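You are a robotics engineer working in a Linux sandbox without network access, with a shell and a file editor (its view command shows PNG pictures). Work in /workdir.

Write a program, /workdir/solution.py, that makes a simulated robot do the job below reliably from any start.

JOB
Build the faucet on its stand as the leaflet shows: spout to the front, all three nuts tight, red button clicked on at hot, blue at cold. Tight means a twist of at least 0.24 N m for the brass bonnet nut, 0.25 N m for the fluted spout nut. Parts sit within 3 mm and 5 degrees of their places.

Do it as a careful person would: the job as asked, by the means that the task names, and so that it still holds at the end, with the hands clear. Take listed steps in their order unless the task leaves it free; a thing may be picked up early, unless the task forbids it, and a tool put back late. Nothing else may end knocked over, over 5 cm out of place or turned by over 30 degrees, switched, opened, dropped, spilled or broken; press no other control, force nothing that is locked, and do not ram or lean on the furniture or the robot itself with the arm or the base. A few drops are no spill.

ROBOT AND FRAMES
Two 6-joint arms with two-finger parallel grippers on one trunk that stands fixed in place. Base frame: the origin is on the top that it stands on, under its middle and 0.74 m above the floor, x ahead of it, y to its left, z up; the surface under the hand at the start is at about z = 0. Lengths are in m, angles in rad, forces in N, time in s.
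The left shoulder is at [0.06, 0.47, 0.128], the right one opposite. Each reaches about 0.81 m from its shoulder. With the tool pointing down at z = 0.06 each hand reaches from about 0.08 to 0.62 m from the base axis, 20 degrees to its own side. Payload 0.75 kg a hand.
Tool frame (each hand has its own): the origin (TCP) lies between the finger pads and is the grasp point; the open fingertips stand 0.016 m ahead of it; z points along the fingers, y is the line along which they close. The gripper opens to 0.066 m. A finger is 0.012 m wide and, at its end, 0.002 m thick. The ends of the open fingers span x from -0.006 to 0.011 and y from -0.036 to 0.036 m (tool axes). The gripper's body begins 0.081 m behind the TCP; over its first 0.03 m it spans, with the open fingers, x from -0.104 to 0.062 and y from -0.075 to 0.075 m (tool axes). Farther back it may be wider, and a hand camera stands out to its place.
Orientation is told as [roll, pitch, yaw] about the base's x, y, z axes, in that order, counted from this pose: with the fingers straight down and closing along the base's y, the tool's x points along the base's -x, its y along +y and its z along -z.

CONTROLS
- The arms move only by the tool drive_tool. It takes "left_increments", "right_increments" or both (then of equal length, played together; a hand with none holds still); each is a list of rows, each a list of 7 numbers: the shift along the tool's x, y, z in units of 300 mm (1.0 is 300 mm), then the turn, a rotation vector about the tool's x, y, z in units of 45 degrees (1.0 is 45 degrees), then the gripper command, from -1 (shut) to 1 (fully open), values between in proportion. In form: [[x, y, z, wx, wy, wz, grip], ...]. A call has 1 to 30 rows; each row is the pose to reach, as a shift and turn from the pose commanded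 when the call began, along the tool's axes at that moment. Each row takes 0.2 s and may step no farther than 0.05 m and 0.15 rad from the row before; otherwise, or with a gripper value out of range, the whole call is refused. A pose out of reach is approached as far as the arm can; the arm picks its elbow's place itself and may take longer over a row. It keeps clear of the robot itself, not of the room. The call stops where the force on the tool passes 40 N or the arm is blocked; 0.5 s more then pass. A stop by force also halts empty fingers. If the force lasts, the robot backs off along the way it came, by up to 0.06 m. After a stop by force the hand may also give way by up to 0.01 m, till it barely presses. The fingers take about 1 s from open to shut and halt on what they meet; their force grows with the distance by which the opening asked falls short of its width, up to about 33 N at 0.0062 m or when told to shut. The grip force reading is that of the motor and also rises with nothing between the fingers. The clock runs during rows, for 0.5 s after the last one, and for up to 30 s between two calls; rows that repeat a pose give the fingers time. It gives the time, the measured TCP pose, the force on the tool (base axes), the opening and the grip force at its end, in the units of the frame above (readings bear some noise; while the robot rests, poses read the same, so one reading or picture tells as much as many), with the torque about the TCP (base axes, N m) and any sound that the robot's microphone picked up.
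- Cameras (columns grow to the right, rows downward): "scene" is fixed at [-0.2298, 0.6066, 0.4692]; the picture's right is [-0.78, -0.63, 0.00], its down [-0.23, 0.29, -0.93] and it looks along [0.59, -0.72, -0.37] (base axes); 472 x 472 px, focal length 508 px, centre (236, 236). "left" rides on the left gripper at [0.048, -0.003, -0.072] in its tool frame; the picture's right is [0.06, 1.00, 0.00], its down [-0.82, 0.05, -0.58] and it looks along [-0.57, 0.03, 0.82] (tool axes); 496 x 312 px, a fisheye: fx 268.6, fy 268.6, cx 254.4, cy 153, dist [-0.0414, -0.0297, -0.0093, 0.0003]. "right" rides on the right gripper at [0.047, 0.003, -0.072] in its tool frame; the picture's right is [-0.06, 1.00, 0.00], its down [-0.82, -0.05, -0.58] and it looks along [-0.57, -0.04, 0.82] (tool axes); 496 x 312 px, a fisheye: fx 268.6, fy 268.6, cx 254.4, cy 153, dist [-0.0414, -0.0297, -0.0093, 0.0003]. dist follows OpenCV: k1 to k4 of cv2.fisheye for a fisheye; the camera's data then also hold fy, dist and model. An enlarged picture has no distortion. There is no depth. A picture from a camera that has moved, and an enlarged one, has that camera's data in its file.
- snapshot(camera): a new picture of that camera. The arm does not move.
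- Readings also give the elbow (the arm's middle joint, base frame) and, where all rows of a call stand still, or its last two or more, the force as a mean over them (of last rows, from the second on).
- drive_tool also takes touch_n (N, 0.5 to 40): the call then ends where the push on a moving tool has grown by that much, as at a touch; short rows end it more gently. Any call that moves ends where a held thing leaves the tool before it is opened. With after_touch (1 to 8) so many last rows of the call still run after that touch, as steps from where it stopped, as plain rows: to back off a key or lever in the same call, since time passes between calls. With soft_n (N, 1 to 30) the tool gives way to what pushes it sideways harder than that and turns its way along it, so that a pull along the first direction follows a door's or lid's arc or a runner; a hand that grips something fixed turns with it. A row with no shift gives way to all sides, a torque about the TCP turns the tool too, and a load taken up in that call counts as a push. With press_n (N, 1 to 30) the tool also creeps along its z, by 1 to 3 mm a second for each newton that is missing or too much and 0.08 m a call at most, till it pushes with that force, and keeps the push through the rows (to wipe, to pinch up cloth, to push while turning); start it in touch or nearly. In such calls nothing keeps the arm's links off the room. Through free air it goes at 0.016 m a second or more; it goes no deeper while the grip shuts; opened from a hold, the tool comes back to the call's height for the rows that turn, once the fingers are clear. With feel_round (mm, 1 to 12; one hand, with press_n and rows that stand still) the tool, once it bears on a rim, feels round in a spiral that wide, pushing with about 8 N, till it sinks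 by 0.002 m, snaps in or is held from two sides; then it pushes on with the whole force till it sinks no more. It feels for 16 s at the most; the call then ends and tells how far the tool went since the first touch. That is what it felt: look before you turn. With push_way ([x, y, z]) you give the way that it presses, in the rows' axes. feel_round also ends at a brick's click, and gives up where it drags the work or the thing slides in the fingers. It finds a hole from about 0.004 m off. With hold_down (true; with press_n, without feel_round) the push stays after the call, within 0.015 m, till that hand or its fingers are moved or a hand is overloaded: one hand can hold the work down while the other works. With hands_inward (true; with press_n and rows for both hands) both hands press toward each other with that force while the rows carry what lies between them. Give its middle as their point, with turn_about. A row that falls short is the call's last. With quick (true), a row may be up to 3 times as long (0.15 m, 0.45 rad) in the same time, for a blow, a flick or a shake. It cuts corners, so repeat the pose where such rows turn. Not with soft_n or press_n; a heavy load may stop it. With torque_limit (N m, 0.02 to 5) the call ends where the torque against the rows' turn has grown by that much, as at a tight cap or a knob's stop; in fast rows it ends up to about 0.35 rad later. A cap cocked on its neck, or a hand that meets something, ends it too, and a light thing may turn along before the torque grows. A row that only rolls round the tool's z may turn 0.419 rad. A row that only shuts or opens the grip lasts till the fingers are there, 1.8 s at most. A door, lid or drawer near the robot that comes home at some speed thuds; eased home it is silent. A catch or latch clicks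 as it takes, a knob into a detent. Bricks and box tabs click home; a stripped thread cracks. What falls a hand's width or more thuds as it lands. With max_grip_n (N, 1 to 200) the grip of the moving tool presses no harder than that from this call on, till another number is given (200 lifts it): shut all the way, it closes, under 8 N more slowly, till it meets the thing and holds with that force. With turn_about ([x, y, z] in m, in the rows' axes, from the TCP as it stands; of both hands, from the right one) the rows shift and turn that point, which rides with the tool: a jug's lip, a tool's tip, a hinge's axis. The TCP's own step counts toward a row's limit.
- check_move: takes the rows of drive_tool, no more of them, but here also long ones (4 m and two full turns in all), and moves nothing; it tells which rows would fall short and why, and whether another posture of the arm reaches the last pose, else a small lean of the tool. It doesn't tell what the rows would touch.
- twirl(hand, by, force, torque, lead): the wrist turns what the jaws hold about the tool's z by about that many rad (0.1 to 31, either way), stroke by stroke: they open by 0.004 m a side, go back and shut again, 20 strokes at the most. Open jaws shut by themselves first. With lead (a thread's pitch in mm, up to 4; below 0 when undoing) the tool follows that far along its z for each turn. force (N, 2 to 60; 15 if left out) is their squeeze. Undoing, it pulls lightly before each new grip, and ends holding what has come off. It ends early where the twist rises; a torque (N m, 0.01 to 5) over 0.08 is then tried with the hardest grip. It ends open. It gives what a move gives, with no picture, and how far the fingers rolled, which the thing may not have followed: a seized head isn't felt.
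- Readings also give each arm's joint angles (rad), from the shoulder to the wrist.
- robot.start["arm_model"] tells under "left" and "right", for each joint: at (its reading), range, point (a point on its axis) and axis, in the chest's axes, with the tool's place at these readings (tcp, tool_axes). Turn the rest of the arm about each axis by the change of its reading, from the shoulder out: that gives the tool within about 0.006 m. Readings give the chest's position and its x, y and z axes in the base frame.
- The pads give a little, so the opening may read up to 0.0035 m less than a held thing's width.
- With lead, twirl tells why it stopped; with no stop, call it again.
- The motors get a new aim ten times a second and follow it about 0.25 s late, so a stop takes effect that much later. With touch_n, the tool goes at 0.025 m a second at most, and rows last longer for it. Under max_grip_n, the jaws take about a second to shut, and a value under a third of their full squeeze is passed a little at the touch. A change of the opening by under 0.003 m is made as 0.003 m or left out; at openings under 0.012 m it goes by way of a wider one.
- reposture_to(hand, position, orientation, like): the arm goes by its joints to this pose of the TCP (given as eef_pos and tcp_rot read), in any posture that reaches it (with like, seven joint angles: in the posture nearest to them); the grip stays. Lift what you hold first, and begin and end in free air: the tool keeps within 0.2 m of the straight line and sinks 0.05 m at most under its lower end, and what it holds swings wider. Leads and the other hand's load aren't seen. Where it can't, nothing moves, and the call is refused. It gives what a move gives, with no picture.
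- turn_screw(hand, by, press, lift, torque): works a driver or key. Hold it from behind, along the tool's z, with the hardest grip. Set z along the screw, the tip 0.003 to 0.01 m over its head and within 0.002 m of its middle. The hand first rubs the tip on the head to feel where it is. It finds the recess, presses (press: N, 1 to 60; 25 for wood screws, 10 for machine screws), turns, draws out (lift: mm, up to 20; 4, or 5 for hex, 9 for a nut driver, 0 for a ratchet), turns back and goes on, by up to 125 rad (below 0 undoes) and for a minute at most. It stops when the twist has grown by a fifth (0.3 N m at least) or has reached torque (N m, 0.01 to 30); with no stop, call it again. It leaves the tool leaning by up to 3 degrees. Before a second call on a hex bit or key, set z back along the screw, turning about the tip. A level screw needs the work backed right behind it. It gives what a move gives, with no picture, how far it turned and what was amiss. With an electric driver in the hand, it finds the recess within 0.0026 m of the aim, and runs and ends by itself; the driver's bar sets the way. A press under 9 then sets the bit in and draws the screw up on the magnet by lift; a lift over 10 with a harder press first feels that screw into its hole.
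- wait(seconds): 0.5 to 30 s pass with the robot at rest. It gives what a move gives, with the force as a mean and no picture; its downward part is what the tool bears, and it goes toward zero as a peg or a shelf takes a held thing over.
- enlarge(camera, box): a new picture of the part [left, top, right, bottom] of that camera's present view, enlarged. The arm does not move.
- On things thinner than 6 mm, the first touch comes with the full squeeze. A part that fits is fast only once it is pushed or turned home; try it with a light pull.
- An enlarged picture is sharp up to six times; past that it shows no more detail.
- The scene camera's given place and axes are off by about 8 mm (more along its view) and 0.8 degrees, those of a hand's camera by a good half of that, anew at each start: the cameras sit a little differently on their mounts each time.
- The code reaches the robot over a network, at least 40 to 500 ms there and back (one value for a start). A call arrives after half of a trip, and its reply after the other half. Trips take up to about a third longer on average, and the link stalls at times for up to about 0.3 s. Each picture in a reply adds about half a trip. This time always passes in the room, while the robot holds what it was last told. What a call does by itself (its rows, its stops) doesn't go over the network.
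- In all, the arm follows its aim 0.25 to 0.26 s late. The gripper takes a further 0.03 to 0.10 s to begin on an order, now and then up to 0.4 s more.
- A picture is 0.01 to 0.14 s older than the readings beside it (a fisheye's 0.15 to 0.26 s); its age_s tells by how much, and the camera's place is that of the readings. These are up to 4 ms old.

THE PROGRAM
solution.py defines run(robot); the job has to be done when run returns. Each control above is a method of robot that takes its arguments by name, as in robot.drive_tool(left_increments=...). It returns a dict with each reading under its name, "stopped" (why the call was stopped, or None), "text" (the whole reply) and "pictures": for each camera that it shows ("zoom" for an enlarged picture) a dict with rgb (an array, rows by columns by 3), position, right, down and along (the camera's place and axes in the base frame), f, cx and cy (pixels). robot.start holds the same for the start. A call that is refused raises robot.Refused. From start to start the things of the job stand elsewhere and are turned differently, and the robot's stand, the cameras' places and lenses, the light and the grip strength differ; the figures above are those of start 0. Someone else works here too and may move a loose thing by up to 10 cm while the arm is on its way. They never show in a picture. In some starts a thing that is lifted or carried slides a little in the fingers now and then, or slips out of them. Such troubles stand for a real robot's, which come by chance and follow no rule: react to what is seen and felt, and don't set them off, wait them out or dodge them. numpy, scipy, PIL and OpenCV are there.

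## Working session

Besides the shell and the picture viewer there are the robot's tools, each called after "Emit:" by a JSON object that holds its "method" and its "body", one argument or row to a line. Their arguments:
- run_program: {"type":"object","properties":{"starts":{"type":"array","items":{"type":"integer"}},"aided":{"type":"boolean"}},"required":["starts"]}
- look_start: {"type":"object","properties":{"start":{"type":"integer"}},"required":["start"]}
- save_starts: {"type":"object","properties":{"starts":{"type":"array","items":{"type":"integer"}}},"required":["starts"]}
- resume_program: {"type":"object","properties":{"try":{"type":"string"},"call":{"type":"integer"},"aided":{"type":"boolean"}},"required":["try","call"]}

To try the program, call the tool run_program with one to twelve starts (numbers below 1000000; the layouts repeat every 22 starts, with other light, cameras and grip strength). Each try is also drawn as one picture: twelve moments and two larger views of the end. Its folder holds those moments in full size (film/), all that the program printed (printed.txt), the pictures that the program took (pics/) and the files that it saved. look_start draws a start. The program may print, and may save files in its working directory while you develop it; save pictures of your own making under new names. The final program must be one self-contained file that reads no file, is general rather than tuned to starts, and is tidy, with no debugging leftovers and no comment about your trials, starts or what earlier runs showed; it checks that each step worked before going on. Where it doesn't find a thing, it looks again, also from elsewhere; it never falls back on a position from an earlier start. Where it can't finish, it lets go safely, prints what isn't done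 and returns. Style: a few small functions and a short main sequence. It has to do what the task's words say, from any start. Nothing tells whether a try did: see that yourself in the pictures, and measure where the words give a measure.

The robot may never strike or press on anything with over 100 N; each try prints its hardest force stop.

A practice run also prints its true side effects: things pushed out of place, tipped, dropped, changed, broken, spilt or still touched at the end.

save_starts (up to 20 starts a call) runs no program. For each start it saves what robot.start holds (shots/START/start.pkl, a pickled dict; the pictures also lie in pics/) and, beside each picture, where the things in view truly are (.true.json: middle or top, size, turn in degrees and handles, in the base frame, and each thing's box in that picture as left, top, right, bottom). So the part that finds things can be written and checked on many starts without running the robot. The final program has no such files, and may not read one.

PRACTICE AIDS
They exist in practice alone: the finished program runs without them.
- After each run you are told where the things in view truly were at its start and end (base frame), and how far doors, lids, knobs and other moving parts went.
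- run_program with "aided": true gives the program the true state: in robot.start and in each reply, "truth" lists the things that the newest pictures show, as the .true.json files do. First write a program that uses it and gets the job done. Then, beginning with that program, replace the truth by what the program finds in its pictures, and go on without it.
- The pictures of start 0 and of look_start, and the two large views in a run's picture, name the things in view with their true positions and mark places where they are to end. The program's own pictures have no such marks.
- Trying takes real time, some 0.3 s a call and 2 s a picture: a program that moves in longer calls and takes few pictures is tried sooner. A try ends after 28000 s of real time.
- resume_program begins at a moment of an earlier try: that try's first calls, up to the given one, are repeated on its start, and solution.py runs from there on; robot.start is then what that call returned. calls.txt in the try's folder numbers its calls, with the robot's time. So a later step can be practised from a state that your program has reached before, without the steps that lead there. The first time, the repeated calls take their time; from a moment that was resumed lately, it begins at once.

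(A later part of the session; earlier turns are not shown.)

Emit:
{"method": "run_program", "body": {
  "starts": [70,71,72,73,74,75,76,77,78,79,80,81],
  "aided": true
}}

```text
start 70: the program ran to its end; ended at 2167 s after 1325 calls; force stops 1, the hardest at 40 N; side effects: none; picture: runs/061_start70/film.png
truly, at the start (base frame, m): chrome deck plate middle [0.509, -0.08, 0.019], turned -90.0 degrees; valve cartridge middle [0.346, 0.115, 0.047], turned -90.0 degrees; fiber gasket middle [0.346, 0.172, 0.022], turned -90.0 degrees; chrome dome middle [0.416, 0.128, 0.031], turned -90.0 degrees; cross handle middle [0.419, 0.291, 0.012], turned -7.0 degrees; spout seal ring middle [0.54, -0.325, 0.022], turned -90.0 degrees; valve cartridge middle [0.346, -0.275, 0.047], turned -90.0 degrees; fiber gasket middle [0.346, -0.332, 0.022], turned -90.0 degrees; chrome dome middle [0.416, -0.288, 0.031], turned -90.0 degrees; cross handle middle [0.429, -0.378, 0.022], turned -90.0 degrees; spout seal ring middle [0.54, -0.395, 0.022], turned -90.0 degrees; swing spout middle [0.539, 0.169, 0.045], turned -180.0 degrees; spray diverter middle [0.463, -0.319, 0.03], turned -89.0 degrees; brass bonnet nut middle [0.352, 0.235, 0.023], turned -90.0 degrees; red index button middle [0.482, 0.185, 0.019], turned -90.0 degrees; brass bonnet nut middle [0.352, -0.395, 0.023], turned -90.0 degrees
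truly, at the end (base frame, m): chrome deck plate middle [0.388, -0.081, 0.049], turned -90.0 degrees; valve cartridge middle [0.388, 0.021, 0.087], turned -105.0 degrees; fiber gasket middle [0.388, 0.021, 0.079], turned -106.0 degrees; chrome dome middle [0.389, 0.021, 0.075], turned -105.0 degrees; cross handle middle [0.388, 0.021, 0.104], turned 0.0 degrees; spout seal ring middle [0.388, -0.081, 0.058], turned -81.0 degrees; valve cartridge middle [0.388, -0.182, 0.087], turned -75.0 degrees; fiber gasket middle [0.389, -0.182, 0.079], turned -46.0 degrees; chrome dome middle [0.388, -0.181, 0.075], turned -150.0 degrees; cross handle middle [0.388, -0.182, 0.104], turned -1.0 degrees; spout seal ring middle [0.389, -0.081, 0.104], turned -57.0 degrees; swing spout middle [0.312, -0.081, 0.096], turned -91.0 degrees; brass bonnet nut middle [0.388, 0.021, 0.074], turned 86.0 degrees; red index button middle [0.388, 0.021, 0.121], turned -120.0 degrees; brass bonnet nut middle [0.388, -0.182, 0.074], turned -49.0 degrees; blue index button middle [0.388, -0.182, 0.121], turned -89.0 degrees
the bonnet nut is not where it was; trying again
The faucet is built.

start 71: the program ran to its end; ended at 2122 s after 1368 calls; force stops 1, the hardest at 41 N; side effects: none; picture: runs/061_start71/film.png
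truly, at the start (base frame, m): chrome deck plate middle [0.509, -0.08, 0.019], turned -90.0 degrees; valve cartridge middle [0.346, 0.115, 0.047], turned -90.0 degrees; fiber gasket middle [0.346, 0.172, 0.022], turned -90.0 degrees; chrome dome middle [0.406, 0.139, 0.031], turned 38.0 degrees; cross handle middle [0.429, 0.218, 0.022], turned -90.0 degrees; spout seal ring middle [0.54, -0.325, 0.022], turned -90.0 degrees; valve cartridge middle [0.346, -0.275, 0.047], turned -90.0 degrees; fiber gasket middle [0.346, -0.332, 0.022], turned -90.0 degrees; chrome dome middle [0.411, -0.298, 0.031], turned 34.0 degrees; cross handle middle [0.429, -0.378, 0.022], turned -90.0 degrees; spout seal ring middle [0.54, -0.395, 0.022], turned -90.0 degrees; swing spout middle [0.539, 0.169, 0.045], turned -180.0 degrees; spray diverter middle [0.577, -0.443, 0.018], turned 10.0 degrees; brass bonnet nut middle [0.352, 0.235, 0.023], turned -90.0 degrees; red index button middle [0.482, 0.185, 0.019], turned -90.0 degrees; brass bonnet nut middle [0.347, -0.411, 0.023], turned 60.0 degrees
truly, at the end (base frame, m): chrome deck plate middle [0.388, -0.081, 0.049], turned -90.0 degrees; valve cartridge middle [0.388, 0.022, 0.087], turned -105.0 degrees; fiber gasket middle [0.388, 0.022, 0.079], turned -106.0 degrees; chrome dome middle [0.388, 0.021, 0.075], turned -8.0 degrees; cross handle middle [0.388, 0.021, 0.104], turned -1.0 degrees; valve cartridge middle [0.388, -0.181, 0.087], turned -76.0 degrees; fiber gasket middle [0.388, -0.181, 0.079], turned -46.0 degrees; chrome dome middle [0.389, -0.181, 0.075], turned 140.0 degrees; cross handle middle [0.387, -0.181, 0.104], turned 0.0 degrees; spout seal ring middle [0.389, -0.081, 0.104], turned -59.0 degrees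; swing spout middle [0.312, -0.081, 0.096], turned -91.0 degrees; brass bonnet nut middle [0.388, 0.021, 0.074], turned -167.0 degrees; red index button middle [0.388, 0.021, 0.121], turned -92.0 degrees; brass bonnet nut middle [0.388, -0.182, 0.074], turned 132.0 degrees; blue index button middle [0.388, -0.182, 0.121], turned 3.0 degrees; fluted spout nut middle [0.388, -0.08, 0.12], turned -68.0 degrees
The faucet is built.

start 72: the program ran to its end; ended at 2570 s after 1514 calls; force stops 1, the hardest at 40 N; side effects: none; picture: runs/061_start72/film.png
truly, at the start (base frame, m): chrome deck plate middle [0.409, -0.08, 0.019], turned -90.0 degrees; valve cartridge middle [0.246, 0.115, 0.047], turned -90.0 degrees; fiber gasket middle [0.246, 0.172, 0.022], turned -90.0 degrees; chrome dome middle [0.316, 0.128, 0.031], turned -90.0 degrees; cross handle middle [0.329, 0.218, 0.022], turned -90.0 degrees; spout seal ring middle [0.44, -0.325, 0.022], turned -90.0 degrees; valve cartridge middle [0.246, -0.275, 0.047], turned -90.0 degrees; fiber gasket middle [0.246, -0.332, 0.022], turned -90.0 degrees; chrome dome middle [0.316, -0.288, 0.031], turned -90.0 degrees; cross handle middle [0.347, -0.41, 0.022], turned -90.0 degrees; spout seal ring middle [0.44, -0.395, 0.022], turned -90.0 degrees; swing spout middle [0.439, 0.169, 0.045], turned -180.0 degrees; spray diverter middle [0.384, -0.33, 0.03], turned -90.0 degrees; brass bonnet nut middle [0.252, 0.235, 0.023], turned -90.0 degrees; red index button middle [0.391, 0.202, 0.019], turned 41.0 degrees; brass bonnet nut middle [0.252, -0.395, 0.023], turned -90.0 degrees
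truly, at the end (base frame, m): chrome deck plate middle [0.29, -0.079, 0.049], turned -90.0 degrees; valve cartridge middle [0.289, 0.022, 0.087], turned -91.0 degrees; fiber gasket middle [0.289, 0.022, 0.079], turned -91.0 degrees; chrome dome middle [0.29, 0.022, 0.075], turned -120.0 degrees; cross handle middle [0.289, 0.022, 0.104], turned -90.0 degrees; spout seal ring middle [0.289, -0.08, 0.058], turned -32.0 degrees; valve cartridge middle [0.289, -0.181, 0.087], turned -91.0 degrees; fiber gasket middle [0.289, -0.18, 0.079], turned -46.0 degrees; chrome dome middle [0.288, -0.181, 0.075], turned -150.0 degrees; cross handle middle [0.288, -0.18, 0.104], turned 0.0 degrees; spout seal ring middle [0.289, -0.08, 0.104], turned -69.0 degrees; swing spout middle [0.212, -0.081, 0.096], turned -90.0 degrees; spray diverter middle [0.289, -0.079, 0.11], turned -75.0 degrees; brass bonnet nut middle [0.289, 0.022, 0.074], turned -152.0 degrees; red index button middle [0.289, 0.022, 0.121], turned -2.0 degrees; brass bonnet nut middle [0.288, -0.181, 0.074], turned -46.0 degrees
the right hand was stopped: stopped in row 2 (right hand): the held thing left the tool; the commanded pose is now the measured one; trying again
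the seal ring is not in the fingers; trying again
The faucet is built.

start 73: the program ran to its end; ended at 3198 s after 1763 calls; force stops 2, the hardest at 40 N; side effects: none; picture: runs/061_start73/film.png
truly, at the start (base frame, m): chrome deck plate middle [0.509, -0.08, 0.019], turned -90.0 degrees; valve cartridge middle [0.484, 0.09, 0.047], turned -52.0 degrees; fiber gasket middle [0.346, 0.172, 0.022], turned -90.0 degrees; chrome dome middle [0.416, 0.128, 0.031], turned -90.0 degrees; cross handle middle [0.428, 0.307, 0.01], turned 134.0 degrees; spout seal ring middle [0.54, -0.325, 0.022], turned -90.0 degrees; valve cartridge middle [0.373, -0.277, 0.047], turned -64.0 degrees; fiber gasket middle [0.346, -0.332, 0.022], turned -90.0 degrees; chrome dome middle [0.434, -0.295, 0.031], turned -87.0 degrees; cross handle middle [0.455, -0.395, 0.022], turned 127.0 degrees; spout seal ring middle [0.54, -0.395, 0.022], turned -90.0 degrees; swing spout middle [0.539, 0.169, 0.045], turned -180.0 degrees; spray diverter middle [0.582, -0.397, 0.018], turned 16.0 degrees; brass bonnet nut middle [0.371, 0.221, 0.023], turned -134.0 degrees; red index button middle [0.482, 0.185, 0.019], turned -90.0 degrees; brass bonnet nut middle [0.352, -0.395, 0.023], turned -90.0 degrees
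truly, at the end (base frame, m): chrome deck plate middle [0.387, -0.08, 0.049], turned -90.0 degrees; valve cartridge middle [0.388, 0.022, 0.087], turned -70.0 degrees; fiber gasket middle [0.389, 0.022, 0.079], turned -80.0 degrees; chrome dome middle [0.39, 0.022, 0.075], turned -134.0 degrees; cross handle middle [0.388, 0.021, 0.104], turned 90.0 degrees; spout seal ring middle [0.388, -0.081, 0.058], turned -82.0 degrees; valve cartridge middle [0.388, -0.181, 0.087], turned -50.0 degrees; fiber gasket middle [0.388, -0.181, 0.079], turned -47.0 degrees; chrome dome middle [0.388, -0.181, 0.075], turned -42.0 degrees; cross handle middle [0.388, -0.181, 0.104], turned -180.0 degrees; spout seal ring middle [0.389, -0.081, 0.104], turned -85.0 degrees; swing spout middle [0.312, -0.081, 0.096], turned -90.0 degrees; brass bonnet nut middle [0.388, 0.022, 0.074], turned 147.0 degrees; red index button middle [0.388, 0.022, 0.121], turned -177.0 degrees; brass bonnet nut middle [0.388, -0.181, 0.074], turned -49.0 degrees; blue index button middle [0.388, -0.181, 0.121], turned 30.0 degrees
the deck plate is not where it was; trying again
the right hand was stopped: stopped in row 2 (right hand): the held thing left the tool; the commanded pose is now the measured one; trying again
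the spout does not find its way on; trying again
the right hand was stopped: stopped in row 2 (right hand): the held thing left the tool; the commanded pose is now the measured one; trying again
The faucet is built.

start 74: the program ran to its end; ended at 2017 s after 1250 calls; force stops 1, the hardest at 40 N; side effects: none; picture: runs/061_start74/film.png
truly, at the start (base frame, m): chrome deck plate middle [0.409, -0.08, 0.019], turned -90.0 degrees; valve cartridge middle [0.246, 0.115, 0.047], turned -90.0 degrees; fiber gasket middle [0.246, 0.172, 0.022], turned -90.0 degrees; chrome dome middle [0.316, 0.128, 0.031], turned -90.0 degrees; cross handle middle [0.329, 0.218, 0.022], turned -90.0 degrees; spout seal ring middle [0.44, -0.325, 0.022], turned -90.0 degrees; valve cartridge middle [0.246, -0.275, 0.047], turned -90.0 degrees; fiber gasket middle [0.246, -0.332, 0.022], turned -90.0 degrees; chrome dome middle [0.316, -0.288, 0.031], turned -90.0 degrees; cross handle middle [0.36, -0.419, 0.022], turned 83.0 degrees; spout seal ring middle [0.44, -0.395, 0.022], turned -90.0 degrees; swing spout middle [0.439, 0.169, 0.045], turned -180.0 degrees; spray diverter middle [0.332, -0.344, 0.03], turned -135.0 degrees; brass bonnet nut middle [0.252, 0.235, 0.023], turned -90.0 degrees; red index button middle [0.382, 0.185, 0.019], turned -90.0 degrees; brass bonnet nut middle [0.252, -0.395, 0.023], turned -90.0 degrees
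truly, at the end (base frame, m): chrome deck plate middle [0.289, -0.079, 0.049], turned -90.0 degrees; valve cartridge middle [0.289, 0.022, 0.087], turned -90.0 degrees; fiber gasket middle [0.289, 0.022, 0.079], turned -90.0 degrees; chrome dome middle [0.289, 0.023, 0.075], turned -150.0 degrees; cross handle middle [0.289, 0.022, 0.104], turned -180.0 degrees; spout seal ring middle [0.289, -0.08, 0.058], turned -33.0 degrees; valve cartridge middle [0.288, -0.18, 0.087], turned -91.0 degrees; fiber gasket middle [0.289, -0.18, 0.079], turned -46.0 degrees; chrome dome middle [0.288, -0.18, 0.075], turned -151.0 degrees; cross handle middle [0.288, -0.18, 0.104], turned 179.0 degrees; spout seal ring middle [0.289, -0.08, 0.104], turned -72.0 degrees; swing spout middle [0.212, -0.081, 0.096], turned -90.0 degrees; spray diverter middle [0.288, -0.079, 0.11], turned -115.0 degrees; brass bonnet nut middle [0.289, 0.022, 0.074], turned -158.0 degrees; red index button middle [0.289, 0.022, 0.121], turned -104.0 degrees; brass bonnet nut middle [0.288, -0.181, 0.074], turned -48.0 degrees
The faucet is built.

start 75: the program ran to its end; ended at 2466 s after 1533 calls; force stops 2, the hardest at 40 N; side effects: none; picture: runs/061_start75/film.png
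truly, at the start (base frame, m): chrome deck plate middle [0.509, -0.08, 0.019], turned -90.0 degrees; valve cartridge middle [0.346, 0.115, 0.047], turned -90.0 degrees; fiber gasket middle [0.346, 0.172, 0.022], turned -90.0 degrees; chrome dome middle [0.416, 0.128, 0.031], turned -90.0 degrees; cross handle middle [0.429, 0.218, 0.022], turned -90.0 degrees; spout seal ring middle [0.54, -0.325, 0.022], turned -90.0 degrees; valve cartridge middle [0.346, -0.275, 0.047], turned -90.0 degrees; fiber gasket middle [0.346, -0.332, 0.022], turned -90.0 degrees; chrome dome middle [0.416, -0.288, 0.031], turned -90.0 degrees; cross handle middle [0.444, -0.387, 0.022], turned -170.0 degrees; spout seal ring middle [0.54, -0.395, 0.022], turned -90.0 degrees; swing spout middle [0.539, 0.169, 0.045], turned -180.0 degrees; spray diverter middle [0.484, -0.33, 0.03], turned -90.0 degrees; brass bonnet nut middle [0.352, 0.235, 0.023], turned -90.0 degrees; red index button middle [0.482, 0.185, 0.019], turned -90.0 degrees; brass bonnet nut middle [0.352, -0.395, 0.023], turned -90.0 degrees
truly, at the end (base frame, m): chrome deck plate middle [0.387, -0.08, 0.049], turned -90.0 degrees; valve cartridge middle [0.389, 0.022, 0.087], turned -105.0 degrees; fiber gasket middle [0.388, 0.023, 0.079], turned -107.0 degrees; chrome dome middle [0.416, 0.128, 0.031], turned -90.0 degrees; cross handle middle [0.429, 0.218, 0.022], turned -90.0 degrees; spout seal ring middle [0.389, -0.079, 0.058], turned -47.0 degrees; valve cartridge middle [0.388, -0.18, 0.087], turned -76.0 degrees; fiber gasket middle [0.388, -0.18, 0.079], turned -46.0 degrees; chrome dome middle [0.415, -0.288, 0.031], turned -90.0 degrees; cross handle middle [0.443, -0.387, 0.022], turned -170.0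 degrees; spout seal ring middle [0.426, -0.129, 0.052], turned 157.0 degrees; swing spout middle [0.313, -0.096, 0.094], turned -77.0 degrees; spray diverter middle [0.388, -0.079, 0.11], turned -92.0 degrees; brass bonnet nut middle [0.388, 0.022, 0.074], turned -167.0 degrees; red index button middle [0.482, 0.185, 0.019], turned -90.0 degrees; brass bonnet nut middle [0.388, -0.181, 0.074], turned -49.0 degrees
the seal ring is not on its post; trying again
the right hand was stopped: stopped in row 12 (right hand): the held thing left the tool; the commanded pose is now the measured one; trying again
the right hand was stopped: stopped in row 12 (right hand): the held thing left the tool; the commanded pose is now the measured one; trying again
the seal ring is not in the fingers; trying again
the right hand was stopped: stopped in row 5 (right hand): the held thing left the tool; the commanded pose is now the measured one; trying again
the spout nut is not where it was; trying again
the spout nut does not find its way on; trying again
the spout nut does not find its way on; trying again
the right hand was stopped: stopped in row 2 (right hand): the held thing left the tool; the commanded pose is now the measured one; trying again
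no spout nut is to be seen; trying again
CRASH SystemError('too many calls')

start 76: the program ran to its end; ended at 1747 s after 1112 calls; force stops 1, the hardest at 40 N; side effects: none; picture: runs/061_start76/film.png
truly, at the start (base frame, m): chrome deck plate middle [0.409, -0.08, 0.019], turned -90.0 degrees; valve cartridge middle [0.246, 0.115, 0.047], turned -90.0 degrees; fiber gasket middle [0.246, 0.172, 0.022], turned -90.0 degrees; chrome dome middle [0.316, 0.128, 0.031], turned -90.0 degrees; cross handle middle [0.186, 0.198, 0.012], turned 100.0 degrees; spout seal ring middle [0.44, -0.325, 0.022], turned -90.0 degrees; valve cartridge middle [0.246, -0.275, 0.047], turned -90.0 degrees; fiber gasket middle [0.246, -0.332, 0.022], turned -90.0 degrees; chrome dome middle [0.316, -0.288, 0.031], turned -90.0 degrees; cross handle middle [0.358, -0.392, 0.022], turned -67.0 degrees; spout seal ring middle [0.44, -0.395, 0.022], turned -90.0 degrees; swing spout middle [0.439, 0.169, 0.045], turned -180.0 degrees; spray diverter middle [0.483, -0.423, 0.018], turned -177.0 degrees; brass bonnet nut middle [0.252, 0.235, 0.023], turned -90.0 degrees; red index button middle [0.382, 0.185, 0.019], turned -90.0 degrees; brass bonnet nut middle [0.252, -0.395, 0.023], turned -90.0 degrees
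truly, at the end (base frame, m): chrome deck plate middle [0.289, -0.08, 0.049], turned -90.0 degrees; valve cartridge middle [0.289, 0.021, 0.087], turned -101.0 degrees; fiber gasket middle [0.289, 0.021, 0.079], turned -86.0 degrees; chrome dome middle [0.316, 0.128, 0.031], turned -90.0 degrees; cross handle middle [0.185, 0.197, 0.012], turned 102.0 degrees; spout seal ring middle [0.291, -0.078, 0.116], turned -61.0 degrees; valve cartridge middle [0.288, -0.181, 0.087], turned -90.0 degrees; fiber gasket middle [0.289, -0.181, 0.079], turned -46.0 degrees; chrome dome middle [0.315, -0.288, 0.031], turned -90.0 degrees; cross handle middle [0.357, -0.392, 0.022], turned -67.0 degrees; spout seal ring middle [0.439, -0.395, 0.022], turned -90.0 degrees; swing spout middle [0.438, 0.169, 0.045], turned -180.0 degrees; spray diverter middle [0.288, -0.08, 0.11], turned -107.0 degrees; brass bonnet nut middle [0.289, 0.022, 0.074], turned -156.0 degrees; red index button middle [0.382, 0.185, 0.019], turned -90.0 degrees; brass bonnet nut middle [0.288, -0.181, 0.074], turned -50.0 degrees
the left hand was stopped: stopped in row 6 (left hand): the held thing left the tool; the commanded pose is now the measured one; trying again
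the seal ring is not on its post; trying again
the right hand was stopped: stopped in row 11 (right hand): the held thing left the tool; the commanded pose is now the measured one; trying again
the seal ring does not go home; trying again
the right hand was stopped: stopped in row 5 (right hand): the held thing left the tool; the commanded pose is now the measured one; trying again
the seal ring does not go home; trying again
the seal ring does not go home; trying again
the seal ring does not go home; trying again
CRASH SystemError('too many calls')

start 77: the program ran to its end; ended at 2751 s after 1177 calls; force stops 2, the hardest at 40 N; side effects: none; picture: runs/061_start77/film.png
truly, at the start (base frame, m): chrome deck plate middle [0.509, -0.08, 0.019], turned -90.0 degrees; valve cartridge middle [0.346, 0.115, 0.047], turned -90.0 degrees; fiber gasket middle [0.346, 0.172, 0.022], turned -90.0 degrees; chrome dome middle [0.416, 0.128, 0.031], turned -90.0 degrees; cross handle middle [0.421, 0.285, 0.012], turned 178.0 degrees; spout seal ring middle [0.54, -0.325, 0.022], turned -90.0 degrees; valve cartridge middle [0.346, -0.275, 0.047], turned -90.0 degrees; fiber gasket middle [0.346, -0.332, 0.022], turned -90.0 degrees; chrome dome middle [0.416, -0.288, 0.031], turned -90.0 degrees; cross handle middle [0.468, -0.409, 0.022], turned 107.0 degrees; spout seal ring middle [0.54, -0.395, 0.022], turned -90.0 degrees; swing spout middle [0.539, 0.169, 0.045], turned -180.0 degrees; spray diverter middle [0.428, -0.343, 0.03], turned -82.0 degrees; brass bonnet nut middle [0.352, 0.235, 0.023], turned -90.0 degrees; red index button middle [0.482, 0.185, 0.019], turned -90.0 degrees; brass bonnet nut middle [0.352, -0.395,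 0.023], turned -90.0 degrees
truly, at the end (base frame, m): chrome deck plate middle [0.389, -0.08, 0.049], turned -90.0 degrees; valve cartridge middle [0.388, 0.021, 0.087], turned -105.0 degrees; fiber gasket middle [0.389, 0.021, 0.08], turned -112.0 degrees; chrome dome middle [0.416, 0.128, 0.031], turned -90.0 degrees; cross handle middle [0.422, 0.286, 0.012], turned 176.0 degrees; spout seal ring middle [0.54, -0.325, 0.022], turned -90.0 degrees; valve cartridge middle [0.389, -0.181, 0.087], turned -75.0 degrees; fiber gasket middle [0.388, -0.182, 0.079], turned -45.0 degrees; chrome dome middle [0.416, -0.288, 0.031], turned -90.0 degrees; cross handle middle [0.467, -0.409, 0.022], turned 107.0 degrees; spout seal ring middle [0.539, -0.395, 0.022], turned -90.0 degrees; swing spout middle [0.538, 0.169, 0.045], turned -180.0 degrees; spray diverter middle [0.428, -0.343, 0.03], turned -82.0 degrees; brass bonnet nut middle [0.388, -0.182, 0.074], turned 133.0 degrees; red index button middle [0.482, 0.185, 0.019], turned -90.0 degrees; brass bonnet nut middle [0.352, -0.248, 0.036], turned -2.0 degrees
the gasket does not find its way on; trying again
the gasket is not where it was; trying again
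the right hand was stopped: stopped in row 15 (right hand): the held thing left the tool; the commanded pose is now the measured one; trying again
no bonnet nut is to be seen; trying again
no bonnet nut is to be seen; trying again
no bonnet nut is to be seen; trying again
no bonnet nut is to be seen; trying again
CRASH SystemError('too many calls')

start 78: the program ran to its end; ended at 2158 s after 1258 calls; force stops 0; side effects: none; picture: runs/061_start78/film.png
truly, at the start (base frame, m): chrome deck plate middle [0.409, -0.08, 0.019], turned -90.0 degrees; valve cartridge middle [0.246, 0.115, 0.047], turned -90.0 degrees; fiber gasket middle [0.246, 0.172, 0.022], turned -90.0 degrees; chrome dome middle [0.316, 0.128, 0.031], turned -90.0 degrees; cross handle middle [0.329, 0.218, 0.022], turned -90.0 degrees; spout seal ring middle [0.44, -0.325, 0.022], turned -90.0 degrees; valve cartridge middle [0.246, -0.275, 0.047], turned -90.0 degrees; fiber gasket middle [0.246, -0.332, 0.022], turned -90.0 degrees; chrome dome middle [0.316, -0.288, 0.031], turned -90.0 degrees; cross handle middle [0.362, -0.401, 0.022], turned -113.0 degrees; spout seal ring middle [0.44, -0.395, 0.022], turned -90.0 degrees; swing spout middle [0.439, 0.169, 0.045], turned -180.0 degrees; spray diverter middle [0.472, -0.443, 0.018], turned 170.0 degrees; brass bonnet nut middle [0.252, 0.235, 0.023], turned -90.0 degrees; red index button middle [0.382, 0.185, 0.019], turned -90.0 degrees; brass bonnet nut middle [0.252, -0.395, 0.023], turned -90.0 degrees
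truly, at the end (base frame, m): chrome deck plate middle [0.288, -0.08, 0.049], turned -90.0 degrees; valve cartridge middle [0.289, 0.022, 0.087], turned -91.0 degrees; fiber gasket middle [0.289, 0.022, 0.079], turned -91.0 degrees; chrome dome middle [0.288, 0.022, 0.075], turned -105.0 degrees; cross handle middle [0.289, 0.022, 0.104], turned 180.0 degrees; spout seal ring middle [0.289, -0.079, 0.058], turned -35.0 degrees; valve cartridge middle [0.289, -0.181, 0.087], turned -90.0 degrees; fiber gasket middle [0.289, -0.18, 0.079], turned -45.0 degrees; chrome dome middle [0.288, -0.18, 0.075], turned -135.0 degrees; cross handle middle [0.288, -0.181, 0.104], turned -91.0 degrees; spout seal ring middle [0.29, -0.08, 0.104], turned -42.0 degrees; swing spout middle [0.213, -0.08, 0.096], turned -91.0 degrees; spray diverter middle [0.289, -0.079, 0.11], turned -30.0 degrees; brass bonnet nut middle [0.289, 0.023, 0.074], turned -167.0 degrees; red index button middle [0.289, 0.023, 0.121], turned -105.0 degrees; brass bonnet nut middle [0.289, -0.181, 0.074], turned -48.0 degrees
The faucet is built.

start 79: the program ran to its end; ended at 2091 s after 1346 calls; force stops 1, the hardest at 40 N; side effects: none; picture: runs/061_start79/film.png
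truly, at the start (base frame, m): chrome deck plate middle [0.409, -0.08, 0.019], turned -90.0 degrees; valve cartridge middle [0.246, 0.115, 0.047], turned -90.0 degrees; fiber gasket middle [0.246, 0.172, 0.022], turned -90.0 degrees; chrome dome middle [0.316, 0.128, 0.031], turned -90.0 degrees; cross handle middle [0.189, 0.169, 0.012], turned 94.0 degrees; spout seal ring middle [0.44, -0.325, 0.022], turned -90.0 degrees; valve cartridge middle [0.246, -0.275, 0.047], turned -90.0 degrees; fiber gasket middle [0.246, -0.332, 0.022], turned -90.0 degrees; chrome dome middle [0.316, -0.288, 0.031], turned -90.0 degrees; cross handle middle [0.329, -0.378, 0.022], turned -90.0 degrees; spout seal ring middle [0.44, -0.395, 0.022], turned -90.0 degrees; swing spout middle [0.439, 0.169, 0.045], turned -180.0 degrees; spray diverter middle [0.423, -0.356, 0.018], turned -124.0 degrees; brass bonnet nut middle [0.234, 0.242, 0.023], turned 38.0 degrees; red index button middle [0.382, 0.185, 0.019], turned -90.0 degrees; brass bonnet nut middle [0.252, -0.395, 0.023], turned -90.0 degrees
truly, at the end (base frame, m): chrome deck plate middle [0.289, -0.08, 0.049], turned -89.0 degrees; valve cartridge middle [0.288, 0.022, 0.087], turned -90.0 degrees; fiber gasket middle [0.288, 0.023, 0.079], turned -126.0 degrees; chrome dome middle [0.289, 0.022, 0.075], turned -105.0 degrees; cross handle middle [0.288, 0.022, 0.104], turned 90.0 degrees; spout seal ring middle [0.289, -0.079, 0.058], turned -36.0 degrees; valve cartridge middle [0.289, -0.18, 0.087], turned -91.0 degrees; fiber gasket middle [0.289, -0.179, 0.079], turned -47.0 degrees; chrome dome middle [0.288, -0.18, 0.075], turned -150.0 degrees; cross handle middle [0.288, -0.18, 0.104], turned -1.0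 degrees; spout seal ring middle [0.289, -0.079, 0.104], turned -74.0 degrees; swing spout middle [0.212, -0.08, 0.096], turned -90.0 degrees; spray diverter middle [0.288, -0.078, 0.11], turned -61.0 degrees; brass bonnet nut middle [0.288, 0.023, 0.074], turned -51.0 degrees; red index button middle [0.288, 0.023, 0.121], turned -105.0 degrees; brass bonnet nut middle [0.288, -0.18, 0.074], turned -61.0 degrees
The faucet is built.

start 80: the program ran to its end; ended at 2106 s after 1297 calls; force stops 0; side effects: none; picture: runs/061_start80/film.png
truly, at the start (base frame, m): chrome deck plate middle [0.509, -0.08, 0.019], turned -90.0 degrees; valve cartridge middle [0.346, 0.115, 0.047], turned -90.0 degrees; fiber gasket middle [0.346, 0.172, 0.022], turned -90.0 degrees; chrome dome middle [0.416, 0.128, 0.031], turned -90.0 degrees; cross handle middle [0.417, 0.306, 0.01], turned 106.0 degrees; spout seal ring middle [0.54, -0.325, 0.022], turned -90.0 degrees; valve cartridge middle [0.346, -0.275, 0.047], turned -90.0 degrees; fiber gasket middle [0.346, -0.332, 0.022], turned -90.0 degrees; chrome dome middle [0.416, -0.288, 0.031], turned -90.0 degrees; cross handle middle [0.429, -0.378, 0.022], turned -90.0 degrees; spout seal ring middle [0.54, -0.395, 0.022], turned -90.0 degrees; swing spout middle [0.539, 0.169, 0.045], turned -180.0 degrees; spray diverter middle [0.473, -0.445, 0.018], turned 13.0 degrees; brass bonnet nut middle [0.352, 0.235, 0.023], turned -90.0 degrees; red index button middle [0.482, 0.185, 0.019], turned -90.0 degrees; brass bonnet nut middle [0.352, -0.395, 0.023], turned -90.0 degrees
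truly, at the end (base frame, m): chrome deck plate middle [0.388, -0.081, 0.049], turned -90.0 degrees; valve cartridge middle [0.388, 0.022, 0.087], turned -105.0 degrees; fiber gasket middle [0.388, 0.021, 0.079], turned -106.0 degrees; chrome dome middle [0.388, 0.021, 0.075], turned -90.0 degrees; cross handle middle [0.388, 0.022, 0.104], turned 89.0 degrees; spout seal ring middle [0.388, -0.081, 0.058], turned -50.0 degrees; valve cartridge middle [0.388, -0.181, 0.087], turned -76.0 degrees; fiber gasket middle [0.388, -0.181, 0.079], turned -47.0 degrees; chrome dome middle [0.388, -0.18, 0.075], turned -135.0 degrees; cross handle middle [0.388, -0.181, 0.104], turned 0.0 degrees; spout seal ring middle [0.389, -0.081, 0.104], turned -56.0 degrees; swing spout middle [0.312, -0.082, 0.096], turned -89.0 degrees; spray diverter middle [0.388, -0.081, 0.11], turned 150.0 degrees; brass bonnet nut middle [0.388, 0.021, 0.074], turned -170.0 degrees; red index button middle [0.388, 0.021, 0.121], turned -121.0 degrees; brass bonnet nut middle [0.388, -0.182, 0.074], turned -48.0 degrees
The faucet is built.

start 81: the program ran to its end; ended at 2865 s after 1637 calls; force stops 1, the hardest at 43 N; side effects: none; picture: runs/061_start81/film.png
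truly, at the start (base frame, m): chrome deck plate middle [0.409, -0.08, 0.019], turned -90.0 degrees; valve cartridge middle [0.246, 0.115, 0.047], turned -90.0 degrees; fiber gasket middle [0.246, 0.172, 0.022], turned -90.0 degrees; chrome dome middle [0.316, 0.128, 0.031], turned -90.0 degrees; cross handle middle [0.188, 0.171, 0.012], turned 1.0 degrees; spout seal ring middle [0.44, -0.325, 0.022], turned -90.0 degrees; valve cartridge middle [0.246, -0.275, 0.047], turned -90.0 degrees; fiber gasket middle [0.246, -0.332, 0.022], turned -90.0 degrees; chrome dome middle [0.328, -0.275, 0.031], turned -72.0 degrees; cross handle middle [0.329, -0.378, 0.022], turned -90.0 degrees; spout seal ring middle [0.44, -0.395, 0.022], turned -90.0 degrees; swing spout middle [0.439, 0.169, 0.045], turned -180.0 degrees; spray diverter middle [0.483, -0.42, 0.018], turned -102.0 degrees; brass bonnet nut middle [0.252, 0.235, 0.023], turned -90.0 degrees; red index button middle [0.367, 0.17, 0.019], turned -162.0 degrees; brass bonnet nut middle [0.235, -0.391, 0.023], turned 30.0 degrees
truly, at the end (base frame, m): chrome deck plate middle [0.289, -0.079, 0.049], turned -90.0 degrees; valve cartridge middle [0.289, 0.022, 0.087], turned -91.0 degrees; fiber gasket middle [0.289, 0.022, 0.079], turned -126.0 degrees; chrome dome middle [0.289, 0.021, 0.075], turned -90.0 degrees; cross handle middle [0.289, 0.021, 0.104], turned -1.0 degrees; spout seal ring middle [0.289, -0.08, 0.058], turned -63.0 degrees; valve cartridge middle [0.288, -0.18, 0.087], turned -91.0 degrees; fiber gasket middle [0.289, -0.18, 0.079], turned -47.0 degrees; chrome dome middle [0.288, -0.181, 0.075], turned -88.0 degrees; cross handle middle [0.289, -0.181, 0.104], turned -4.0 degrees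; spout seal ring middle [0.289, -0.08, 0.104], turned -73.0 degrees; swing spout middle [0.212, -0.08, 0.096], turned -90.0 degrees; spray diverter middle [0.289, -0.079, 0.11], turned -16.0 degrees; brass bonnet nut middle [0.289, 0.022, 0.074], turned -171.0 degrees; red index button middle [0.289, 0.022, 0.121], turned 168.0 degrees; brass bonnet nut middle [0.288, -0.181, 0.074], turned 118.0 degrees
the right hand was stopped: stopped in row 2 (right hand): the held thing left the tool; the commanded pose is now the measured one; trying again
the right hand was stopped: stopped in row 2 (right hand): the held thing left the tool; the commanded pose is now the measured one; trying again
the left hand was stopped: stopped in row 5 (left hand): the held thing left the tool; the commanded pose is now the measured one; trying again
The faucet is built.
```

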